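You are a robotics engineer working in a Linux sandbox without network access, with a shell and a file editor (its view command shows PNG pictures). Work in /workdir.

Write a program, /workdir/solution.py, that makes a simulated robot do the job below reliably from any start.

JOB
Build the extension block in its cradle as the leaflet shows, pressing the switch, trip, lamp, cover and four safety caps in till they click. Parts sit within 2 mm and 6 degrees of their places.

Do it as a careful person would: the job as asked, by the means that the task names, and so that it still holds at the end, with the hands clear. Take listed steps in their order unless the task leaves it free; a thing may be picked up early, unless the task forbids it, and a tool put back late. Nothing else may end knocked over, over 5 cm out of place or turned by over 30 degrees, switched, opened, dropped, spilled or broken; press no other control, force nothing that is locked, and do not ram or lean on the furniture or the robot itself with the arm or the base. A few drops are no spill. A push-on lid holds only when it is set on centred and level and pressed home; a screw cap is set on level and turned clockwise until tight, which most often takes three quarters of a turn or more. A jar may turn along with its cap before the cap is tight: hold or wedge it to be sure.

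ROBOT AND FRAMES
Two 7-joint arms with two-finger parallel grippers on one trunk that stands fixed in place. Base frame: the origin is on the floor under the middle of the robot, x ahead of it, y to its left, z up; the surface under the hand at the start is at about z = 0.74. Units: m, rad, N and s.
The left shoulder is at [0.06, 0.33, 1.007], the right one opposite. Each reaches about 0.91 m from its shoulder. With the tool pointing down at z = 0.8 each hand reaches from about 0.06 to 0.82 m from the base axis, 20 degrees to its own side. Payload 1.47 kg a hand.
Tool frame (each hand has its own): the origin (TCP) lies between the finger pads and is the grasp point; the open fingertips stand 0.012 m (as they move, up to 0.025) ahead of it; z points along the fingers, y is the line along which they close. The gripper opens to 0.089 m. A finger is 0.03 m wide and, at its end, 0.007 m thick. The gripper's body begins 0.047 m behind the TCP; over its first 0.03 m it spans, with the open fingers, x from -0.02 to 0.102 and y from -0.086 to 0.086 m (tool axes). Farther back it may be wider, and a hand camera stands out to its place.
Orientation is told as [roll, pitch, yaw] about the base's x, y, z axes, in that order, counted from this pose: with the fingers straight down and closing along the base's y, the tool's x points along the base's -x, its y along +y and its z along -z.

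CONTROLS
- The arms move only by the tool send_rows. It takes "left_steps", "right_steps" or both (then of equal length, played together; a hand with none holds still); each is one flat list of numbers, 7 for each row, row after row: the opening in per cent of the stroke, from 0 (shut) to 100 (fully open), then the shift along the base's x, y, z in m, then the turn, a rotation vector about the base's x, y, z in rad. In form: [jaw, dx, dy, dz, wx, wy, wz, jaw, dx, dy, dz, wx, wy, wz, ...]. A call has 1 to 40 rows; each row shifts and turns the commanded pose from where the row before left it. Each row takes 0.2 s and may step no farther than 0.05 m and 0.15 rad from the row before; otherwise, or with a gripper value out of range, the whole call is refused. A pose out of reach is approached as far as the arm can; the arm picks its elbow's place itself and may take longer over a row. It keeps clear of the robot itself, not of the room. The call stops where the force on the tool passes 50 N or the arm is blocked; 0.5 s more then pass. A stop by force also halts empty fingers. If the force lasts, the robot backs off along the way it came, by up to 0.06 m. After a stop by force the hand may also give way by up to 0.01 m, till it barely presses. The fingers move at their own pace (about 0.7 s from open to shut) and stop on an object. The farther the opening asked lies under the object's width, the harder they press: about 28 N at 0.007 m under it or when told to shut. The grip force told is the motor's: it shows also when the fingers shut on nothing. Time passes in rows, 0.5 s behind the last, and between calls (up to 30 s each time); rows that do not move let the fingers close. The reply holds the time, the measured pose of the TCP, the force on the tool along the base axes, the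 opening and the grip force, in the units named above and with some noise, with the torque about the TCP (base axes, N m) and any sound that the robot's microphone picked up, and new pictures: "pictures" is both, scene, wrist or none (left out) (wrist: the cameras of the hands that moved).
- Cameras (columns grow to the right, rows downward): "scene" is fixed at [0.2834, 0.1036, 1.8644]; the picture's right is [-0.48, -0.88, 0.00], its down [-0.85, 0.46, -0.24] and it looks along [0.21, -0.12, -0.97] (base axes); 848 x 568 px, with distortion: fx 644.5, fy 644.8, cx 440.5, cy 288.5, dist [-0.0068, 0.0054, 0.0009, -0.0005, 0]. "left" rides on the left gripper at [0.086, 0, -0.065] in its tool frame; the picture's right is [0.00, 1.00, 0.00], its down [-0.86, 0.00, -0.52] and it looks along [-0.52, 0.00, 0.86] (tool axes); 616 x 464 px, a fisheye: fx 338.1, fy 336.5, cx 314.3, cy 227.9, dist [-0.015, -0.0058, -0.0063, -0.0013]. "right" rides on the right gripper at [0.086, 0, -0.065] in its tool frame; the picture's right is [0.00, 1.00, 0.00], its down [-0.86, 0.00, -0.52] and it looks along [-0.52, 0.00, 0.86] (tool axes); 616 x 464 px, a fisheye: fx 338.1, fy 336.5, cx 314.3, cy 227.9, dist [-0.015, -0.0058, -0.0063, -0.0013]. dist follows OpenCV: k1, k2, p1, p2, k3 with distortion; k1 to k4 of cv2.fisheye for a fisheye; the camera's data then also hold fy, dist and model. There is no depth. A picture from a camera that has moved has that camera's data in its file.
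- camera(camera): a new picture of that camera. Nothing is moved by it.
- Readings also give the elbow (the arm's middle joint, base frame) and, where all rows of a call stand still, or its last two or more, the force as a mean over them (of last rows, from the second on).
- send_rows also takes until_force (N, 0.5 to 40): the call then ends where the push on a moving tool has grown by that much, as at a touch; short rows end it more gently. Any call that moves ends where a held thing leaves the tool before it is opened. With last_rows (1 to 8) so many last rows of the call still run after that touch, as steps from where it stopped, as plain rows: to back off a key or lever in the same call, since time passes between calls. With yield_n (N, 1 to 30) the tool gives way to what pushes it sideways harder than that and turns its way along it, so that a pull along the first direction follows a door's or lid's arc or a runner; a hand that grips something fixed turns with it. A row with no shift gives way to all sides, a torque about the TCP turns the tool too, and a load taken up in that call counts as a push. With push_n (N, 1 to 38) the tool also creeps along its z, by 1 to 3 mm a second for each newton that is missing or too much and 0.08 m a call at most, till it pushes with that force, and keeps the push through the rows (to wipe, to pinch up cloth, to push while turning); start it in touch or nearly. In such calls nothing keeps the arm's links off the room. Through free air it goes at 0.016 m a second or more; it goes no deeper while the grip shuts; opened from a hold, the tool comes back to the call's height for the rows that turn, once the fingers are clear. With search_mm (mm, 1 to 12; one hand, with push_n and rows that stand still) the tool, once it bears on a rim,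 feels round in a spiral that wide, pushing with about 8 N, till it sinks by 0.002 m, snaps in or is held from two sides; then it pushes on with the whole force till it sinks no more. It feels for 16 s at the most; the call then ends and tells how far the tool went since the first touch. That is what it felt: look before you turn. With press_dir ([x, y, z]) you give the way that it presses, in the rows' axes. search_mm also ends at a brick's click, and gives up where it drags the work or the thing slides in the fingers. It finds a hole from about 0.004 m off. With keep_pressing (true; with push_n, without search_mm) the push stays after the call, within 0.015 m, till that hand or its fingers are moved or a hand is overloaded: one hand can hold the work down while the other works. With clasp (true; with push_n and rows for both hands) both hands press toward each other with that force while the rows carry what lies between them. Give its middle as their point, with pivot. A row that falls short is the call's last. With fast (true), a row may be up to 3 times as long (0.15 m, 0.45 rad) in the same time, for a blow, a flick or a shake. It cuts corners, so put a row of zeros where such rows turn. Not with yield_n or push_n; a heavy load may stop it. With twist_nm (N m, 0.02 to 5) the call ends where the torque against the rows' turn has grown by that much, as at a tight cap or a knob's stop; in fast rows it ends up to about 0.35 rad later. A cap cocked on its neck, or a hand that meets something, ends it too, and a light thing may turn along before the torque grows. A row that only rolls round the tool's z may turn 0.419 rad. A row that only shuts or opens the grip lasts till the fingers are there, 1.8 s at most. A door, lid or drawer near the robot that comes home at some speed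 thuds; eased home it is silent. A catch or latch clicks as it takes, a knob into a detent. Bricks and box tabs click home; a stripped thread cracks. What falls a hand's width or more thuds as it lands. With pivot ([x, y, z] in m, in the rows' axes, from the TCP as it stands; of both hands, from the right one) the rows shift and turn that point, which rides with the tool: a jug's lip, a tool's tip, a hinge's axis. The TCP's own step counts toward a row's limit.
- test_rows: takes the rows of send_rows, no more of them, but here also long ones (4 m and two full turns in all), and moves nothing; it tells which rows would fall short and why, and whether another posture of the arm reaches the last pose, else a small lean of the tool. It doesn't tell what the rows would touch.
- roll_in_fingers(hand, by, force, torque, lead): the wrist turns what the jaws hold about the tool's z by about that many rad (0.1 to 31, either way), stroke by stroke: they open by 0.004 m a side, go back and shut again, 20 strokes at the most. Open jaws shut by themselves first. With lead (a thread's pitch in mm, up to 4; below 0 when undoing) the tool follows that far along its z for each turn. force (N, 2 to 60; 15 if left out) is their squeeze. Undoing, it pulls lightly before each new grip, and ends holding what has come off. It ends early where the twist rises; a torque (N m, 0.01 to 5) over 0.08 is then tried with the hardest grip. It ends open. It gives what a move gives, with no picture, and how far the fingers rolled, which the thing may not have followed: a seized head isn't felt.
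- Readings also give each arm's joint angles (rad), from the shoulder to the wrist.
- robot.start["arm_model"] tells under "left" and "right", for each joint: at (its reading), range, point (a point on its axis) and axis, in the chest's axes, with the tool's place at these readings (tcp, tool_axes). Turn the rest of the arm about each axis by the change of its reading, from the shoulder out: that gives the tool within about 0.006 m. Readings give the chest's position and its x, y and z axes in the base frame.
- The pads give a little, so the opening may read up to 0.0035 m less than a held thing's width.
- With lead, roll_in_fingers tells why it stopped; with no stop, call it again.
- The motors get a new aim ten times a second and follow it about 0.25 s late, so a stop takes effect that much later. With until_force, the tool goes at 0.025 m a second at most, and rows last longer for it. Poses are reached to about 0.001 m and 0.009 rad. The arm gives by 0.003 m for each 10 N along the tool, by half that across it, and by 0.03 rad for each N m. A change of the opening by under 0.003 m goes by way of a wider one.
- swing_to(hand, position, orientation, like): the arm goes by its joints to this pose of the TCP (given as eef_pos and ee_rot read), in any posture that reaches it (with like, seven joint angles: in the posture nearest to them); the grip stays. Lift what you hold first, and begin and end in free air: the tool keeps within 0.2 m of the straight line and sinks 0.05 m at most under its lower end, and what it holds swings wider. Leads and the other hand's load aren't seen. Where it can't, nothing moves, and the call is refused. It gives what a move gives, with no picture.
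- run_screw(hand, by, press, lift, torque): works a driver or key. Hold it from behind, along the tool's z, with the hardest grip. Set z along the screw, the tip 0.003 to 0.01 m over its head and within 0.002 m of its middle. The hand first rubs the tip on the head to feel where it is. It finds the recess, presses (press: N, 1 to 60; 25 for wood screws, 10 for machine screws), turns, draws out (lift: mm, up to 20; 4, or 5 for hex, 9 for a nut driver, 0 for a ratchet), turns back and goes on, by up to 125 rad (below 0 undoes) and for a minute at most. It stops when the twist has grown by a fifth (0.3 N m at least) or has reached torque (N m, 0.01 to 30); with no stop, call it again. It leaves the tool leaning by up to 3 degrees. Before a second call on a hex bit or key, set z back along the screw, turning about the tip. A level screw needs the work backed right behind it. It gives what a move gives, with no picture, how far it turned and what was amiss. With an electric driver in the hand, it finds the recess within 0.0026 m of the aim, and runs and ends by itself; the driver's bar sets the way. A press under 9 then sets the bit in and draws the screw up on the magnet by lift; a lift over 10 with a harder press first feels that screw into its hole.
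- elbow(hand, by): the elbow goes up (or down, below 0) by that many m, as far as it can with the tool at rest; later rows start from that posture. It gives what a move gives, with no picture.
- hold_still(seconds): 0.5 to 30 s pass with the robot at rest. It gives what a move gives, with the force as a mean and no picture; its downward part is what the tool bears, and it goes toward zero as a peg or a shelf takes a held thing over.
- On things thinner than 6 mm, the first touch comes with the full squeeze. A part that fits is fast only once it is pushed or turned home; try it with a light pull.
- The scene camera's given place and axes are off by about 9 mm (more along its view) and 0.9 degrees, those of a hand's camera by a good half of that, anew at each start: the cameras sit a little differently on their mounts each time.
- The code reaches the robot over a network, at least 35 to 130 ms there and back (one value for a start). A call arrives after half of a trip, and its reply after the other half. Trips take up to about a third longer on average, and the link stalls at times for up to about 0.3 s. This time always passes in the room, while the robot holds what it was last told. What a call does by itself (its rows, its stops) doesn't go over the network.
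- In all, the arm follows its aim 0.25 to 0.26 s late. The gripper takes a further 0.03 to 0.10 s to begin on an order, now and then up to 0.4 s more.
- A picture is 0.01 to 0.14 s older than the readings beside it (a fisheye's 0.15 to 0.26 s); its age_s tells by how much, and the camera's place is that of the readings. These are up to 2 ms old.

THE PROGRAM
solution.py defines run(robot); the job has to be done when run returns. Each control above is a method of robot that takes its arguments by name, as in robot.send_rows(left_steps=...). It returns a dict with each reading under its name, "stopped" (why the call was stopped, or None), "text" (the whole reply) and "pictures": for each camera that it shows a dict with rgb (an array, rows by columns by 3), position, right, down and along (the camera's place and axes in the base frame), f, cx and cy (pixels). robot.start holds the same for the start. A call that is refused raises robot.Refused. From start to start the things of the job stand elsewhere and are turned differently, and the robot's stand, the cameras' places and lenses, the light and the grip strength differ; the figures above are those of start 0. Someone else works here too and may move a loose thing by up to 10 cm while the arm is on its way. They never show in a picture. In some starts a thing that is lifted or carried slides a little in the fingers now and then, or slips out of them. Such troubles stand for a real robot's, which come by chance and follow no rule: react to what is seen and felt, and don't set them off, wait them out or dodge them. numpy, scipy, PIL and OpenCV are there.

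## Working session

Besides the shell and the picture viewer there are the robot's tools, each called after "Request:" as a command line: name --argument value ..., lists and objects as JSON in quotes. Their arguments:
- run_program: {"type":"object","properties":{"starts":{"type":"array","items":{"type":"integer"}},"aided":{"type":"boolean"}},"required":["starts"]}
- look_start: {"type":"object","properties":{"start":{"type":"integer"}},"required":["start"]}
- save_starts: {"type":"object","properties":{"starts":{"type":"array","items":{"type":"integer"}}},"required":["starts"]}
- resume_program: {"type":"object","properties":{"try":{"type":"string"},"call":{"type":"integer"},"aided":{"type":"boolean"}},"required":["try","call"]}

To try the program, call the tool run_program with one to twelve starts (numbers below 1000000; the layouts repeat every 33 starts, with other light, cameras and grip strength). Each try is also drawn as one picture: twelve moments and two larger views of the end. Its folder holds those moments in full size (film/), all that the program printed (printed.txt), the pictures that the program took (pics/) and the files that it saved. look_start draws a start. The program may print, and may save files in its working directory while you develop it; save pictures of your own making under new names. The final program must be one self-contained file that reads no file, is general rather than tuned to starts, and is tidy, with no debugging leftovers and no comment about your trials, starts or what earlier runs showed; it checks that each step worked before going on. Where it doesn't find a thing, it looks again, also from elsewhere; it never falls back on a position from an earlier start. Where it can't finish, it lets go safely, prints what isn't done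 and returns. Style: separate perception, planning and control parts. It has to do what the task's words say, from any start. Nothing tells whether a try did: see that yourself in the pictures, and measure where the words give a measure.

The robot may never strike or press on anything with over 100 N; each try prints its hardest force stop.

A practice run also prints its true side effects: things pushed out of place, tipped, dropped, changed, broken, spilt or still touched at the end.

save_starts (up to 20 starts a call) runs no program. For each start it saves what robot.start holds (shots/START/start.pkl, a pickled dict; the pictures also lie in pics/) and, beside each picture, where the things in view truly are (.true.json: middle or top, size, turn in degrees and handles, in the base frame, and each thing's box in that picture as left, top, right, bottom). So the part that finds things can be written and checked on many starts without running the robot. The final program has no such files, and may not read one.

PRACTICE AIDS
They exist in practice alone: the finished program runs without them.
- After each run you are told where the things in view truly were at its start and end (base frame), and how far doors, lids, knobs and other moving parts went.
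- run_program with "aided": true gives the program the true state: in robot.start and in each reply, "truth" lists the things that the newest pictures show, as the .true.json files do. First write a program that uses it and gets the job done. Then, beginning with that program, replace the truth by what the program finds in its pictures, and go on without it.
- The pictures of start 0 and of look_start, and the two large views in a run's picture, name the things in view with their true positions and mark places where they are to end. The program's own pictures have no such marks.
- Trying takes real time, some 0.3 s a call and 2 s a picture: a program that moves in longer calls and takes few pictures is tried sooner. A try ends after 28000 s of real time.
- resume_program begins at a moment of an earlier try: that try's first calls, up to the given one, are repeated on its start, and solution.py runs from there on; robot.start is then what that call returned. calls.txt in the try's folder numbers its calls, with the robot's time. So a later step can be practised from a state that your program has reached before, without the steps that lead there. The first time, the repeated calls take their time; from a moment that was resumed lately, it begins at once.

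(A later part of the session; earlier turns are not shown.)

Request:
run_program --starts '[2,3,6,11,14,18,22,25]' --aided true

```text
start 2: the program ran to its end; ended at 599 s after 387 calls; force stops 0; side effects: none; picture: runs/035_start2/film.png
truly, at the start (base frame, m): brass contact rail middle [0.703, -0.075, 0.756], turned -90.0 degrees; brass contact rail middle [0.829, -0.093, 0.747], turned -100.0 degrees; white terminal block middle [0.556, 0.199, 0.747], turned 174.0 degrees; grey cord entry middle [0.578, 0.136, 0.758], turned -22.0 degrees; grey outlet insert middle [0.72, 0.268, 0.764], turned -141.0 degrees; grey outlet insert middle [0.545, -0.037, 0.755], turned -17.0 degrees; grey outlet insert middle [0.439, -0.037, 0.755], turned 97.0 degrees; grey outlet insert middle [0.806, 0.123, 0.759], turned -131.0 degrees; red rocker switch middle [0.44, 0.24, 0.756], turned -12.0 degrees; black overload trip middle [0.842, 0.208, 0.756], turned -41.0 degrees; green pilot lamp middle [0.654, 0.209, 0.765], turned 104.0 degrees; white block cover middle [0.787, -0.399, 0.757], turned 6.0 degrees; orange safety cap middle [0.702, 0.041, 0.762], turned -137.0 degrees; orange safety cap middle [0.54, -0.113, 0.753], turned 118.0 degrees; orange safety cap middle [0.558, -0.421, 0.753], turned 144.0 degrees; orange safety cap middle [0.529, -0.353, 0.753], turned -21.0 degrees
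truly, at the end (base frame, m): brass contact rail middle [0.703, -0.075, 0.756], turned -90.0 degrees; brass contact rail middle [0.829, -0.093, 0.747], turned -100.0 degrees; grey cord entry middle [0.623, 0.056, 0.763], turned -90.0 degrees; grey outlet insert middle [0.72, 0.268, 0.764], turned -141.0 degrees; grey outlet insert middle [0.545, -0.037, 0.755], turned -17.0 degrees; grey outlet insert middle [0.439, -0.037, 0.755], turned 97.0 degrees; grey outlet insert middle [0.806, 0.123, 0.759], turned -131.0 degrees; red rocker switch middle [0.44, 0.24, 0.756], turned -12.0 degrees; black overload trip middle [0.842, 0.208, 0.756], turned -41.0 degrees; green pilot lamp middle [0.654, 0.209, 0.765], turned 104.0 degrees; white block cover middle [0.787, -0.399, 0.757], turned 6.0 degrees; orange safety cap middle [0.702, 0.041, 0.762], turned -137.0 degrees; orange safety cap middle [0.558, -0.421, 0.753], turned 144.0 degrees; orange safety cap middle [0.529, -0.353, 0.753], turned -21.0 degrees; folded blue t-shirt middle [0.45, -0.82, 0.771], turned -89.0 degrees; folded blue t-shirt middle [0.456, -0.813, 0.75], turned -91.0 degrees

start 3: the program ran to its end; ended at 664 s after 431 calls; force stops 0; side effects: none; picture: runs/035_start3/film.png
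truly, at the start (base frame, m): brass contact rail middle [0.664, 0.096, 0.756], turned -92.0 degrees; brass contact rail middle [0.695, 0.025, 0.756], turned -90.0 degrees; white terminal block middle [0.745, 0.141, 0.756], turned 24.0 degrees; grey cord entry middle [0.5, 0.302, 0.749], turned 114.0 degrees; grey outlet insert middle [0.64, 0.223, 0.764], turned -170.0 degrees; grey outlet insert middle [0.55, 0.355, 0.764], turned -47.0 degrees; grey outlet insert middle [0.66, 0.378, 0.764], turned 111.0 degrees; grey outlet insert middle [0.735, 0.361, 0.764], turned -140.0 degrees; red rocker switch middle [0.801, 0.319, 0.756], turned -12.0 degrees; black overload trip middle [0.751, 0.187, 0.765], turned -35.0 degrees; green pilot lamp middle [0.669, 0.314, 0.765], turned -41.0 degrees; white block cover middle [0.7, -0.215, 0.757], turned -90.0 degrees; orange safety cap middle [0.613, -0.249, 0.762], turned 155.0 degrees; orange safety cap middle [0.656, -0.045, 0.762], turned -155.0 degrees; orange safety cap middle [0.581, -0.328, 0.76], turned -55.0 degrees; orange safety cap middle [0.573, -0.194, 0.76], turned -34.0 degrees
truly, at the end (base frame, m): brass contact rail middle [0.672, 0.096, 0.752], turned -92.0 degrees; brass contact rail middle [0.695, 0.025, 0.756], turned -90.0 degrees; white terminal block middle [0.745, 0.141, 0.756], turned 24.0 degrees; grey cord entry middle [0.574, 0.156, 0.762], turned 89.0 degrees; grey outlet insert middle [0.64, 0.223, 0.764], turned -170.0 degrees; grey outlet insert middle [0.62, 0.299, 0.764], turned -69.0 degrees; grey outlet insert middle [0.66, 0.378, 0.764], turned 111.0 degrees; grey outlet insert middle [0.735, 0.361, 0.764], turned -140.0 degrees; red rocker switch middle [0.801, 0.319,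 0.756], turned -12.0 degrees; black overload trip middle [0.751, 0.187, 0.765], turned -35.0 degrees; green pilot lamp middle [0.669, 0.314, 0.765], turned -41.0 degrees; white block cover middle [0.7, -0.215, 0.757], turned -90.0 degrees; orange safety cap middle [0.613, -0.249, 0.762], turned 155.0 degrees; orange safety cap middle [0.656, -0.045, 0.762], turned -155.0 degrees; orange safety cap middle [0.581, -0.328, 0.76], turned -55.0 degrees; orange safety cap middle [0.573, -0.194, 0.76], turned -34.0 degrees

start 6: the program ran to its end; ended at 421 s after 260 calls; force stops 0; side effects: none; picture: runs/035_start6/film.png
truly, at the start (base frame, m): brass contact rail middle [0.736, 0.074, 0.756], turned 100.0 degrees; brass contact rail middle [0.627, -0.064, 0.756], turned -95.0 degrees; white terminal block middle [0.675, 0.1, 0.756], turned -25.0 degrees; grey cord entry middle [0.502, 0.064, 0.749], turned -82.0 degrees; grey outlet insert middle [0.459, 0.249, 0.755], turned -116.0 degrees; grey outlet insert middle [0.664, 0.439, 0.755], turned -9.0 degrees; grey outlet insert middle [0.438, 0.093, 0.755], turned 126.0 degrees; grey outlet insert middle [0.725, 0.371, 0.764], turned -98.0 degrees; red rocker switch middle [0.593, 0.225, 0.765], turned 21.0 degrees; black overload trip middle [0.647, 0.202, 0.765], turned -67.0 degrees; green pilot lamp middle [0.59, 0.348, 0.765], turned -166.0 degrees; white block cover middle [0.7, -0.215, 0.757], turned -90.0 degrees; orange safety cap middle [0.46, -0.257, 0.753], turned -106.0 degrees; orange safety cap middle [0.483, 0.003, 0.753], turned 88.0 degrees; orange safety cap middle [0.488, -0.206, 0.753], turned -87.0 degrees; orange safety cap middle [0.458, -0.1, 0.753],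 turned -70.0 degrees
truly, at the end (base frame, m): brass contact rail middle [0.736, 0.074, 0.756], turned 100.0 degrees; brass contact rail middle [0.627, -0.064, 0.756], turned -95.0 degrees; white terminal block middle [0.695, 0.152, 0.756], turned -27.0 degrees; grey cord entry middle [0.399, -0.025, 0.744], turned 130.0 degrees; grey outlet insert middle [0.459, 0.249, 0.755], turned -116.0 degrees; grey outlet insert middle [0.664, 0.439, 0.755], turned -9.0 degrees; grey outlet insert middle [0.438, 0.093, 0.755], turned 126.0 degrees; grey outlet insert middle [0.725, 0.371, 0.764], turned -98.0 degrees; red rocker switch middle [0.593, 0.225, 0.765], turned 21.0 degrees; black overload trip middle [0.647, 0.202, 0.765], turned -67.0 degrees; green pilot lamp middle [0.59, 0.348, 0.765], turned -166.0 degrees; white block cover middle [0.7, -0.215, 0.757], turned -90.0 degrees; orange safety cap middle [0.46, -0.257, 0.753], turned -106.0 degrees; orange safety cap middle [0.483, 0.003, 0.753], turned 88.0 degrees; orange safety cap middle [0.488, -0.206, 0.753], turned -87.0 degrees; orange safety cap middle [0.458, -0.1, 0.753], turned -70.0 degrees

start 11: the program ran to its end; ended at 372 s after 242 calls; force stops 0; side effects: none; picture: runs/035_start11/film.png
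truly, at the start (base frame, m): brass contact rail middle [0.703, 0.075, 0.756], turned -90.0 degrees; brass contact rail middle [0.745, 0.075, 0.756], turned -90.0 degrees; white terminal block middle [0.669, 0.268, 0.756], turned -30.0 degrees; grey cord entry middle [0.739, 0.311, 0.758], turned -68.0 degrees; grey outlet insert middle [0.459, 0.138, 0.755], turned 81.0 degrees; grey outlet insert middle [0.539, 0.375, 0.755], turned 35.0 degrees; grey outlet insert middle [0.461, 0.379, 0.755], turned 48.0 degrees; grey outlet insert middle [0.757, 0.412, 0.764], turned -106.0 degrees; red rocker switch middle [0.469, 0.084, 0.756], turned -145.0 degrees; black overload trip middle [0.537, 0.313, 0.748], turned -13.0 degrees; green pilot lamp middle [0.79, 0.177, 0.765], turned 177.0 degrees; white block cover middle [0.75, -0.165, 0.757], turned -90.0 degrees; orange safety cap middle [0.535, -0.134, 0.753], turned 104.0 degrees; orange safety cap middle [0.55, -0.257, 0.753], turned -163.0 degrees; orange safety cap middle [0.641, -0.284, 0.762], turned -173.0 degrees; orange safety cap middle [0.526, 0.019, 0.753], turned 21.0 degrees
truly, at the end (base frame, m): brass contact rail middle [0.703, 0.075, 0.756], turned -90.0 degrees; brass contact rail middle [0.745, 0.075, 0.756], turned -90.0 degrees; white terminal block middle [0.669, 0.268, 0.756], turned -30.0 degrees; grey cord entry middle [0.429, 0.001, 0.744], turned 161.0 degrees; grey outlet insert middle [0.459, 0.138, 0.755], turned 81.0 degrees; grey outlet insert middle [0.539, 0.375, 0.755], turned 35.0 degrees; grey outlet insert middle [0.461, 0.379, 0.755], turned 48.0 degrees; grey outlet insert middle [0.757, 0.412, 0.764], turned -105.0 degrees; red rocker switch middle [0.469, 0.084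, 0.756], turned -145.0 degrees; black overload trip middle [0.537, 0.313, 0.748], turned -13.0 degrees; green pilot lamp middle [0.79, 0.177, 0.765], turned 177.0 degrees; white block cover middle [0.75, -0.165, 0.757], turned -90.0 degrees; orange safety cap middle [0.535, -0.134, 0.753], turned 104.0 degrees; orange safety cap middle [0.55, -0.257, 0.753], turned -163.0 degrees; orange safety cap middle [0.641, -0.284, 0.762], turned -172.0 degrees; orange safety cap middle [0.526, 0.019, 0.753], turned 21.0 degrees

start 14: the program ran to its end; ended at 552 s after 323 calls; force stops 0; side effects: none; picture: runs/035_start14/film.png
truly, at the start (base frame, m): brass contact rail middle [0.441, 0.058, 0.747], turned 71.0 degrees; brass contact rail middle [0.769, 0.002, 0.748], turned 75.0 degrees; white terminal block middle [0.664, 0.315, 0.756], turned -57.0 degrees; grey cord entry middle [0.439, -0.085, 0.749], turned -46.0 degrees; grey outlet insert middle [0.766, 0.314, 0.759], turned 51.0 degrees; grey outlet insert middle [0.641, 0.115, 0.764], turned 159.0 degrees; grey outlet insert middle [0.723, 0.222, 0.764], turned 88.0 degrees; grey outlet insert middle [0.748, 0.127, 0.759], turned -49.0 degrees; red rocker switch middle [0.489, 0.145, 0.75], turned 98.0 degrees; black overload trip middle [0.568, 0.169, 0.765], turned 18.0 degrees; green pilot lamp middle [0.502, 0.179, 0.756], turned -58.0 degrees; white block cover middle [0.7, -0.265, 0.757], turned -90.0 degrees; orange safety cap middle [0.627, -0.342, 0.762], turned -87.0 degrees; orange safety cap middle [0.538, -0.328, 0.762], turned 29.0 degrees; orange safety cap middle [0.475, -0.268, 0.753], turned -65.0 degrees; orange safety cap middle [0.616, -0.4, 0.762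], turned 86.0 degrees
truly, at the end (base frame, m): brass contact rail middle [0.441, 0.058, 0.747], turned 71.0 degrees; brass contact rail middle [0.769, 0.002, 0.748], turned 75.0 degrees; white terminal block middle [0.664, 0.315, 0.756], turned -57.0 degrees; grey cord entry middle [0.429, -0.091, 0.744], turned 40.0 degrees; grey outlet insert middle [0.766, 0.314, 0.759], turned 51.0 degrees; grey outlet insert middle [0.641, 0.115, 0.764], turned 159.0 degrees; grey outlet insert middle [0.723, 0.222, 0.764], turned 88.0 degrees; grey outlet insert middle [0.748, 0.127, 0.759], turned -49.0 degrees; red rocker switch middle [0.489, 0.145, 0.75], turned 98.0 degrees; black overload trip middle [0.568, 0.169, 0.765], turned 18.0 degrees; green pilot lamp middle [0.502, 0.179, 0.756], turned -58.0 degrees; white block cover middle [0.7, -0.265, 0.757], turned -90.0 degrees; orange safety cap middle [0.627, -0.342, 0.762], turned -87.0 degrees; orange safety cap middle [0.538, -0.328, 0.762], turned 29.0 degrees; orange safety cap middle [0.475, -0.268, 0.753], turned -65.0 degrees; orange safety cap middle [0.616, -0.4, 0.762], turned 86.0 degrees

start 18: the program ran to its end; ended at 378 s after 239 calls; force stops 0; side effects: xb entry is still touched; picture: runs/035_start18/film.png
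truly, at the start (base frame, m): brass contact rail middle [0.603, -0.025, 0.756], turned -90.0 degrees; brass contact rail middle [0.841, 0.258, 0.747], turned -65.0 degrees; white terminal block middle [0.693, -0.071, 0.756], turned 92.0 degrees; grey cord entry middle [0.47, -0.062, 0.758], turned -26.0 degrees; grey outlet insert middle [0.618, 0.355, 0.764], turned -94.0 degrees; grey outlet insert middle [0.573, 0.214, 0.764], turned -93.0 degrees; grey outlet insert middle [0.699, -0.025, 0.764], turned 161.0 degrees; grey outlet insert middle [0.495, 0.263, 0.764], turned -48.0 degrees; red rocker switch middle [0.613, 0.266, 0.765], turned 115.0 degrees; black overload trip middle [0.639, 0.16, 0.765], turned -130.0 degrees; green pilot lamp middle [0.678, 0.282, 0.765], turned -37.0 degrees; white block cover middle [0.65, -0.265, 0.757], turned -90.0 degrees; orange safety cap middle [0.436, -0.407, 0.753], turned -130.0 degrees; orange safety cap middle [0.408, -0.011, 0.753], turned -158.0 degrees; orange safety cap middle [0.647, -0.089, 0.762], turned -141.0 degrees; orange safety cap middle [0.577, -0.3, 0.762], turned 26.0 degrees
truly, at the end (base frame, m): brass contact rail middle [0.603, -0.025, 0.756], turned -90.0 degrees; brass contact rail middle [0.841, 0.258, 0.747], turned -65.0 degrees; white terminal block middle [0.693, -0.071, 0.756], turned 92.0 degrees; grey cord entry middle [0.338, -0.521, 0.944], turned 106.0 degrees; grey outlet insert middle [0.618, 0.355, 0.764], turned -94.0 degrees; grey outlet insert middle [0.573, 0.214, 0.764], turned -93.0 degrees; grey outlet insert middle [0.699, -0.025, 0.764], turned 161.0 degrees; grey outlet insert middle [0.495, 0.263, 0.764], turned -48.0 degrees; red rocker switch middle [0.613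, 0.266, 0.765], turned 115.0 degrees; black overload trip middle [0.639, 0.16, 0.765], turned -130.0 degrees; green pilot lamp middle [0.678, 0.282, 0.765], turned -37.0 degrees; white block cover middle [0.65, -0.265, 0.757], turned -90.0 degrees; orange safety cap middle [0.436, -0.407, 0.753], turned -130.0 degrees; orange safety cap middle [0.408, -0.011, 0.753], turned -158.0 degrees; orange safety cap middle [0.647, -0.089, 0.762], turned -141.0 degrees; orange safety cap middle [0.577, -0.3, 0.762], turned 26.0 degrees
While leaving: something is in the way of the cord entry.

start 22: the program ran to its end; ended at 356 s after 286 calls; force stops 0; side effects: xb entry is still touched; picture: runs/035_start22/film.png
truly, at the start (base frame, m): brass contact rail middle [0.476, 0.028, 0.752], turned 51.0 degrees; brass contact rail middle [0.734, 0.022, 0.756], turned 75.0 degrees; white terminal block middle [0.783, 0.183, 0.747], turned -18.0 degrees; grey cord entry middle [0.49, -0.093, 0.749], turned -170.0 degrees; grey outlet insert middle [0.81, 0.317, 0.755], turned -24.0 degrees; grey outlet insert middle [0.469, 0.247, 0.755], turned -69.0 degrees; grey outlet insert middle [0.519, 0.376, 0.755], turned -87.0 degrees; grey outlet insert middle [0.494, 0.146, 0.755], turned -57.0 degrees; red rocker switch middle [0.56, 0.162, 0.765], turned -24.0 degrees; black overload trip middle [0.674, 0.151, 0.765], turned 154.0 degrees; green pilot lamp middle [0.505, 0.439, 0.756], turned -36.0 degrees; white block cover middle [0.727, -0.25, 0.757], turned -105.0 degrees; orange safety cap middle [0.536, -0.446, 0.753], turned -152.0 degrees; orange safety cap middle [0.475, -0.147, 0.753], turned -89.0 degrees; orange safety cap middle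 [0.622, -0.198, 0.762], turned 73.0 degrees; orange safety cap middle [0.672, -0.062, 0.762], turned -44.0 degrees
truly, at the end (base frame, m): brass contact rail middle [0.476, 0.028, 0.752], turned 51.0 degrees; brass contact rail middle [0.734, 0.022, 0.756], turned 75.0 degrees; white terminal block middle [0.783, 0.183, 0.747], turned -18.0 degrees; grey cord entry middle [0.526, 0.3, 0.988], turned 179.0 degrees; grey outlet insert middle [0.81, 0.317, 0.755], turned -24.0 degrees; grey outlet insert middle [0.469, 0.247, 0.755], turned -69.0 degrees; grey outlet insert middle [0.519, 0.376, 0.755], turned -87.0 degrees; grey outlet insert middle [0.494, 0.146, 0.755], turned -57.0 degrees; red rocker switch middle [0.56, 0.162, 0.765], turned -24.0 degrees; black overload trip middle [0.674, 0.151, 0.765], turned 154.0 degrees; green pilot lamp middle [0.505, 0.439, 0.756], turned -36.0 degrees; white block cover middle [0.727, -0.25, 0.757], turned -105.0 degrees; orange safety cap middle [0.536, -0.446, 0.753], turned -152.0 degrees; orange safety cap middle [0.475, -0.147, 0.753], turned -89.0 degrees; orange safety cap middle [0.622, -0.198, 0.762], turned 73.0 degrees; orange safety cap middle [0.672, -0.062, 0.762], turned -44.0 degrees
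While leaving: the left arm found no way to its goal.
While leaving: the left arm found no way to its goal.

start 25: the program ran to its end; ended at 641 s after 406 calls; force stops 0; side effects: none; picture: runs/035_start25/film.png
truly, at the start (base frame, m): brass contact rail middle [0.635, -0.167, 0.756], turned 86.0 degrees; brass contact rail middle [0.696, -0.207, 0.756], turned -76.0 degrees; white terminal block middle [0.447, 0.085, 0.747], turned -161.0 degrees; grey cord entry middle [0.703, 0.171, 0.758], turned 167.0 degrees; grey outlet insert middle [0.685, 0.056, 0.764], turned -77.0 degrees; grey outlet insert middle [0.661, 0.285, 0.764], turned 66.0 degrees; grey outlet insert middle [0.588, 0.345, 0.755], turned -168.0 degrees; grey outlet insert middle [0.614, 0.183, 0.764], turned -89.0 degrees; red rocker switch middle [0.497, 0.072, 0.756], turned 17.0 degrees; black overload trip middle [0.763, 0.274, 0.756], turned -175.0 degrees; green pilot lamp middle [0.518, 0.12, 0.765], turned -99.0 degrees; white block cover middle [0.73, -0.368, 0.757], turned -2.0 degrees; orange safety cap middle [0.502, -0.039, 0.751], turned -73.0 degrees; orange safety cap middle [0.499, -0.086, 0.753], turned -48.0 degrees; orange safety cap middle [0.471, -0.434, 0.753], turned 40.0 degrees; orange safety cap middle [0.464, -0.215, 0.753], turned 69.0 degrees
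truly, at the end (base frame, m): brass contact rail middle [0.635, -0.167, 0.756], turned 86.0 degrees; brass contact rail middle [0.696, -0.207, 0.756], turned -76.0 degrees; white terminal block middle [0.361, 0.042, 0.747], turned -161.0 degrees; grey cord entry middle [0.572, 0.056, 0.762], turned -90.0 degrees; grey outlet insert middle [0.685, 0.056, 0.764], turned -77.0 degrees; grey outlet insert middle [0.661, 0.285, 0.764], turned 66.0 degrees; grey outlet insert middle [0.588, 0.345, 0.755], turned -168.0 degrees; grey outlet insert middle [0.614, 0.183, 0.764], turned -89.0 degrees; red rocker switch middle [0.497, 0.072, 0.756], turned 17.0 degrees; black overload trip middle [0.763, 0.274, 0.756], turned -175.0 degrees; green pilot lamp middle [0.518, 0.12, 0.765], turned -99.0 degrees; white block cover middle [0.73, -0.368, 0.757], turned -2.0 degrees; orange safety cap middle [0.502, -0.039, 0.751], turned -73.0 degrees; orange safety cap middle [0.499, -0.086, 0.753], turned -48.0 degrees; orange safety cap middle [0.471, -0.434, 0.753], turned 40.0 degrees; orange safety cap middle [0.464, -0.215, 0.753], turned 69.0 degrees
```

```bash
cd /workdir && ls && ls src dev && wc -l src/* && ls runs | tail -20 && df -h . | tail -1
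```

```text
build.py
dev
keep
mont.py
pics
runs
shots
solution.py
src
src_v1
src_v2
src_v3
src_v4
src_v5
src_v6
src_v7
start0
tr.py
v
dev:
a1.py
a10.py
a11.py
a12.py
a2.py
a3.py
a4.py
a5.py
a6.py
a7.py
a8.py
a9.py
b1.py
b2.py
ba.py
bad.py
bad2.py
c1.py
c10.py
c11.py
c2.py
c9.py
cal.pkl
cal0.py
cal2.pkl
cal3.pkl
chk.py
col.pkl
col1.py
col2.py
col3.py
col4.py
colA.npy
core.py
d0.py
d1.py
d2.py
d3.py
d4.py
d5.py
d6.py
d7.py
dimfit.py
drop.py
e1.py
e2.py
e3.py
e4.py
e5.py
e6.py
e7.py
e8.py
e9.py
ed.py
entry_exp.py
fin.py
final_candidate_1.py
geo.py
h5.py
h6.py
i1.py
i2.py
i3.py
k1.py
k2.py
k3.py
lint.py
logs.py
m1.py
m2.py
ortho0.py
ortho1.py
p0.py
p1.py
p2.py
p3.py
p4.py
p5.py
p6.py
p7.py
p8.py
p9.py
r1.py
r2.py
r3.py
r4.py
r5.py
r6.py
resume.py
s1.py
sb.sh
t1.py
t2.py
t3.py
t4.py
t5.py
t6.py
t7.py
trace.py
x_acc.py
x_drift.py
x_flat.py
x_post.py
x_start.txt
x_swing.py
xlib.py
z1.py
zp.py

src:
10_geometry.py
20_models.py
25_kinds.py
30_view.py
35_colour.py
40_fit.py
45_search.py
50_arm.py
55_bench.py
60_grasps.py
65_plans.py
67_routes.py
70_hand.py
75_scout.py
80_fitter.py
90_job.py
   231 src/10_geometry.py
   115 src/20_models.py
   111 src/25_kinds.py
   186 src/30_view.py
   102 src/35_colour.py
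   130 src/40_fit.py
   236 src/45_search.py
   101 src/50_arm.py
   144 src/55_bench.py
    79 src/60_grasps.py
   236 src/65_plans.py
    55 src/67_routes.py
   168 src/70_hand.py
   190 src/75_scout.py
   165 src/80_fitter.py
   130 src/90_job.py
  2379 total
033_start89
033_start90
033_start91
033_start92
034_start100
034_start93
034_start94
034_start95
034_start96
034_start97
034_start98
034_start99
035_start11
035_start14
035_start18
035_start2
035_start22
035_start25
035_start3
035_start6
/dev/vda        252G  3.4G   78G   5% /
```

```bash
cd /workdir && cat dev/entry_exp.py dev/logs.py dev/trace.py build.py
```

```text
# ---- practice only: lays the cord entry down in every attitude and takes labelled pictures of it
def run(robot):
    job = _S['job'] = Job(robot); bench, scout, planner, fitter = job.bench, job.scout, job.planner, job.fitter
    job.persist(scout.survey)
    kind = KINDS[2]; part = next(p for p in bench.loose if p.kind is kind)
    part.pose = max(part.pose @ kind.twins, key=lambda p: p[2, 2])
    rng = np.random.default_rng(int(abs(robot.start['left_eef_pos'][0] * 1e4 + robot.start['right_eef_pos'][1] * 1e7)))
    def look(tag, headings):
        for h in headings:
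            scout.heading = h; before = part.pose; finder = scout.inspect(part)
            part.pose = kind.nearest_twin(part.pose, before)
            _dump('label', tag, _nums(finder), part.pose, kind.offset(part.pose, before), _state(bench))
        return finder
    def board_spots(rest, pad):
        relief = bench.relief(but=[part])
        room = MM * cv2.distanceTransform((np.abs(relief.heights - bench.shell[2, 3]) < 0.6 * MM).astype(np.uint8), cv2.DIST_L2, 3)
        places = np.mgrid[0.5:0.72:0.01, -0.3:0.3:0.01, bench.shell[2, 3]:1].reshape(3, -1).T
        on_pad = BOARD_PAD.covers(apply(inverse(bench.shell), places))
        score = np.minimum(room[relief.cells(places)], 0.035) + 0.012 * (on_pad == pad) - 0.02 * norm(places[:, :2] - (0.5, 0))
        return shifted(turned_copies(rest, 12), places[np.argmax(score)])
    def move(poses, finder, seats=False):
        relief = bench.relief(but=[part]); source = planner._source(kind, part.pose, relief)
        target = Station(planner, relief, grasps_of(kind), np.reshape(poses, (-1, 4, 4)), 0.38 if seats else 0.6)
        plans = [planner._direct(source, target, 0, seats)]
        plans.append(planner._handed_over(source, target, 0, seats, plans[0].cost))
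        plan = min(plans, key=lambda p: p.cost); _planned(plan if plan.pick else None, planner, part)
        if not plan.pick: return False
        fitter.carry_out(part, plan, finder); return True
    _wrap(Scout, 'recheck', lambda r, sc, p, hand, f: _dump('label', 'recheck', [_S['pic']], p.pose, (0, 0), _state(bench)))
    flat, side, down = (kind._rest(np.radians([*t, 0])) for t in ((0, 90), (90, 0), (180, 0)))
    try:
        finder = look('start', (1.7, 0.4))
        for tag, rest, where in (('flat', flat, 'mat'), ('down', down, rng.choice(['mat', 'wood'])), ('side', side, rng.choice(['mat', 'wood', 'pad'])), ('flat', flat, 'wood'), ('flat', flat, 'pad')):
            _say('==', tag, where)
            poses = bench.relief(but=[part]).free_spots(kind, rest, (0.44, 0)) if where == 'mat' else board_spots(rest, where == 'pad')
            if move(poses, finder): finder = look(tag + ' ' + where, (3.0, 1.7, 0.4))
        for tag, twins in (('seat down', kind.twins[2:]), ('seat up', kind.twins[:2])):
            _say('==', tag)
            if move(bench.shell @ kind.seats[0] @ twins, finder, True):
                v = min(job.hands, key=job.mover.parked).look()
                _dump('label', tag + ' near', [v.number], kind.nearest_twin(bench.shell @ kind.seats[0], part.pose), (0, 0), _state(bench))
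                finder = look(tag, (1.7, 0.4))
    except Setback: _say(_tb.format_exc())
    job.leave(); _say('END')
exec(open('/workdir/dev/core.py').read())
def records(run):
    out=[]
    with open(f'/workdir/runs/{run}/log.pks','rb') as f:
        while True:
            try: out.append(pickle.load(f))
            except EOFError: break
            except pickle.UnpicklingError: break
    return out
class Log:
    def __init__(s,run):
        s.recs=records(run); s.views={r[1]:r for r in s.recs if r[0]=='view'}
    def view(s,n):
        _,num,call,hand,p,tool,opening,mount,truth=s.views[n]
        p=dict(p); p['rgb']=cv2.imdecode(p['rgb'],1); v=View(p,tool,opening,mount); v.truth=truth; v.call=call; v.hand=hand; v.number=n; return v
    def of(s,tag): return [r for r in s.recs if r[0]==tag]
KIND={k.name:k for k in KINDS}
def bench_of(st):
    b=Bench(); b.shell=st['shell']; b.leaflet=st['leaflet']; b.clutter=st['clutter']
    b.loose=[Part(KIND[n],p) for n,p in st['loose']]; b.seated=[(KIND[n],next(x for x in KIND[n].seats if np.allclose(x,s))) for n,s in st['seated']]; return b


# ---- development hooks
import pickle as _pk, time as _tm, traceback as _tb, zlib as _zl
np.set_printoptions(precision=1, suppress=True, linewidth=200)
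_LOG = open('trace.txt', 'w', buffering=1); _PIC = open('log.pks', 'wb'); _S = {'n': 0, 'pic': 0, 'tag': ''}
_KEY = {'contact rail':'rail','terminal block':'terminal','cord entry':'entry','switch':'switch','trip':'trip','lamp':'lamp','outlet insert':'insert','cover':'cover','safety cap':'cap'}
def _say(*a): print('%4d %5.0f' % (_S['n'], _S.get('clock', 0)), *a, file=_LOG)
def _dump(*a): _pk.dump(a, _PIC); _PIC.flush()
def _true(kind, pose):
    c = kind.centre(pose); ts = [t for t in _S.get('truth') or [] if _KEY[kind.name] in t['name']]
    if not ts: return ''
    t = min(ts, key=lambda t: norm(c - t['centre']))
    return 'err%s tilt %.0f/%d' % ((c - t['centre']) * 1000, np.degrees(np.arccos(np.clip(pose[2, 2], -1, 1))), t['tilt'])
def _q(s): return 'f%.2f r%.2f s%.2f' % (s.fill, s.rim, s.sharp)
def _v(a): return '[' + ' '.join('%.1f' % x for x in a) + ']'
def _wrap(cls, name, after=None, before=None):
    old = getattr(cls, name)
    def new(self, *a, **k):
        if before: before(self, *a, **k)
        r = old(self, *a, **k)
        if after: after(r, self, *a, **k)
        return r
    setattr(cls, name, new)
def _called(r, self, control, **k):
    _S['n'] += 1; _S['clock'] = r['clock']
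    if r.get('truth'): _S['truth'] = r['truth']
    if r.get('heard'): _say('   heard', r['heard'])
    if r['stopped'] and 'until_force' in k and 'changed by as much' not in r['stopped'] and 'touch' not in r['stopped']: _say('   ?', r['stopped'][:110])
    if r['stopped'] and 'until_force' not in k or 'out of reach' in r['text'] or control != 'send_rows':
        _say('   !!', control, r['stopped'], [l for l in r['text'].split('\n') if not l.startswith(('left_', 'right_', 'clock', 'chest', 'truth'))][:4])
_wrap(Link, 'call', _called)
def _looked(v, hand):
    _S['pic'] += 1; v.number = _S['pic']; p = dict(hand.link.readings['pictures'][hand.side]); p['rgb'] = cv2.imencode('.png', v.rgb)[1]
    _dump('view', v.number, _S['n'], hand.index, p, v.tool, v.opening, hand.mount, hand.link.readings.get('truth'))
_wrap(Hand, 'look', _looked)
def _state(b): return dict(shell=b.shell, leaflet=b.leaflet, loose=[(p.kind.name, p.pose) for p in b.loose], seated=[(k.name, s) for k, s in b.seated], clutter=b.clutter)
def _surveyed(r, sc):
    _say('survey', len(sc.bench.loose), 'missing', [k.name for k in sc.bench.missing()], 'shell', sc.bench.shell[:3, 3] * 1000, 'clutter', len(sc.bench.clutter), 'cpu %.0f' % _tm.process_time())
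    _dump('survey', _state(sc.bench), [h.mount for h in sc.hands])
_wrap(Scout, 'survey', _surveyed)
_wrap(Scout, '_calibrate', lambda r, sc, hand, shell: _say('cal', hand.side, r[:3, 3] * 1000, 'from', shell[:3, 3] * 1000))
_wrap(Scout, 'search', lambda r, sc, kind: _say('  found', kind.name, [(p.centre * 1000) for p in sc.bench.loose if p.kind is kind]), lambda sc, kind: _say('  search', kind.name))
def _nums(f): return [s.view.number for s in f.sights]
def _ident(r, f, part, radius):
    _say('  seen', _nums(f), *((_v(r.centre * 1000), _true(part.kind, r.pose), _q(r)) if r else [None])); _dump('identify', _nums(f), part.kind.name, part.pose, r and r.pose, _state(_S['job'].bench))
_wrap(Finder, 'identify', _ident)
_wrap(Job, 'advance', None, lambda j: (_S.update(job=j), [_say('==', kind.name, seat[:2, 3] * 1000, 'cpu %.0f' % _tm.process_time()) for kind, seat in j.remaining()[:1]]))
def _desc(s):
    g = inverse(s.pose) @ s.tool
    return '%s t%.0f c%s tip%s' % ('LR'[s.hand], np.degrees(np.arccos(np.clip(-s.tool[2, 2], -1, 1))), 'xyz'[np.argmax(abs(g[:3, 1]))], (apply(g, Z * fingertip_lead(s.width)) * 1000).round().astype(int).tolist())
def _planned(p, pl, part, *a, **k):
    _say('  plan', p and '%.1f %s %s-> %s %s' % (p.cost, _desc(p.pick), 'HANDOVER ' if p.handover else '', _desc(p.place), 'SEAT' if p.seats else 'mat%s' % (p.place.pose[:2, 3] * 1000)))
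_wrap(Planner, 'plan', _planned); _wrap(Planner, 'clearing', _planned)
_wrap(Planner, 'dragging', lambda r, pl, part: r and _say('  drag', 'LR'[r[0].hand], r[0].tool[:3, 3] * 1000, 'by', (r[1].tool[:3, 3] - r[0].tool[:3, 3]) * 1000))
_wrap(Scout, 'recheck', lambda r, sc, part, hand, f: _say('  recheck', (part.centre - apply(inverse(r), part.centre)) * 1000, _true(part.kind, part.pose)))
_wrap(Fitter, '_seize', lambda r, ft, hand, kind, st, tool: _say('  seized w%.1f/%.1f' % (hand.opening * 1000, st.width * 1000), 'miss', apply(inverse(hand.pose), tool[:3, 3]) * 1000))
def _held(r, f, kind, pose, tool):
    d = step_between(*[inverse(tool) @ p @ pose_of(position=kind.shape.middle) for p in (pose, r.pose)])
    _say('  held', _nums(f), d[:3] * 1000, np.degrees(d[3:]), _q(r), _true(kind, r.pose), 'prior', _true(kind, pose)); _dump('held', _nums(f), kind.name, pose, tool, r.pose, _state(_S['job'].bench))
_wrap(Finder, 'find_held', _held)
def _force(h): return np.array(h.link.readings[h.side + '_wrist_force'])
_wrap(Fitter, '_sink', lambda r, ft, hand, tool, force, step: _say('  sink', force, 'left %.1f' % (r * 1000), (hand.pose[:2, 3] - tool[:2, 3]) * 1000))
_wrap(Fitter, '_insert', lambda r, ft, hand, tool, probes: _say('  pushed', r, (hand.pose[:3, 3] - tool[:3, 3]) * 1000, 'F', _force(hand)))
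def _seated(r, f, kind, pose, sur):
    d, a = kind.offset(r.pose, pose)
    _say('  seat', _nums(f), (r.centre - kind.centre(pose)) * 1000, '%.1f deg' % np.degrees(a), _q(r), 'true', _true(kind, pose)); _dump('seat', _nums(f), kind.name, pose, r.pose, _state(_S['job'].bench))
_wrap(Finder, 'find_seated', _seated)
_wrap(Fitter, 'press', lambda r, ft, k, s: _say('  pressed', k.name, r))
_wrap(Finder, 'follow', lambda r, f, shape, pose, sur: _say('  block', _nums(f), (r[0][:2, 3] - pose[:2, 3]) * 1000, 'yaw %.1f n %.0f share %.2f' % (turn_between(pose, r[0])[2] * 1000, r[1], r[2])))
_wrap(Scout, 'audit', lambda r, sc: _say('  audit', [k.name for k, _ in r]))
def _followed(r, h, poses, **k):
    d = step_between(h.aim, h.pose); _dump('call', _S['n'], h.index, h.aim, h.pose, _force(h), h.opening, h.jaw, len(poses), k, h.link.readings['stopped'], h.link.readings['text'] if not r else None, h.joints)
_wrap(Hand, 'follow', _followed)
_wrap(Mover, '_unwind', lambda r, m, h: _say('  unwound', h.side, h.joints), lambda m, h: _say('  unwind', h.side, h.joints))
_old_init = Setback.__init__
def _init(self, *a): _old_init(self, *a); _say('  SETBACK', *a)
Setback.__init__ = _init
_run = run
def run(robot):
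    try: _run(robot)
    except Exception: _say(_tb.format_exc()); raise
    finally: _say('END cpu %.0f' % _tm.process_time(), 'rss', __import__('resource').getrusage(0).ru_maxrss // 1024)
import glob,sys
files=sorted(glob.glob('/workdir/src/*.py'))+['/workdir/'+a for a in sys.argv[1:]]
open('/workdir/solution.py','w').write(''.join(open(f).read() for f in files).rstrip()+'\n')
```

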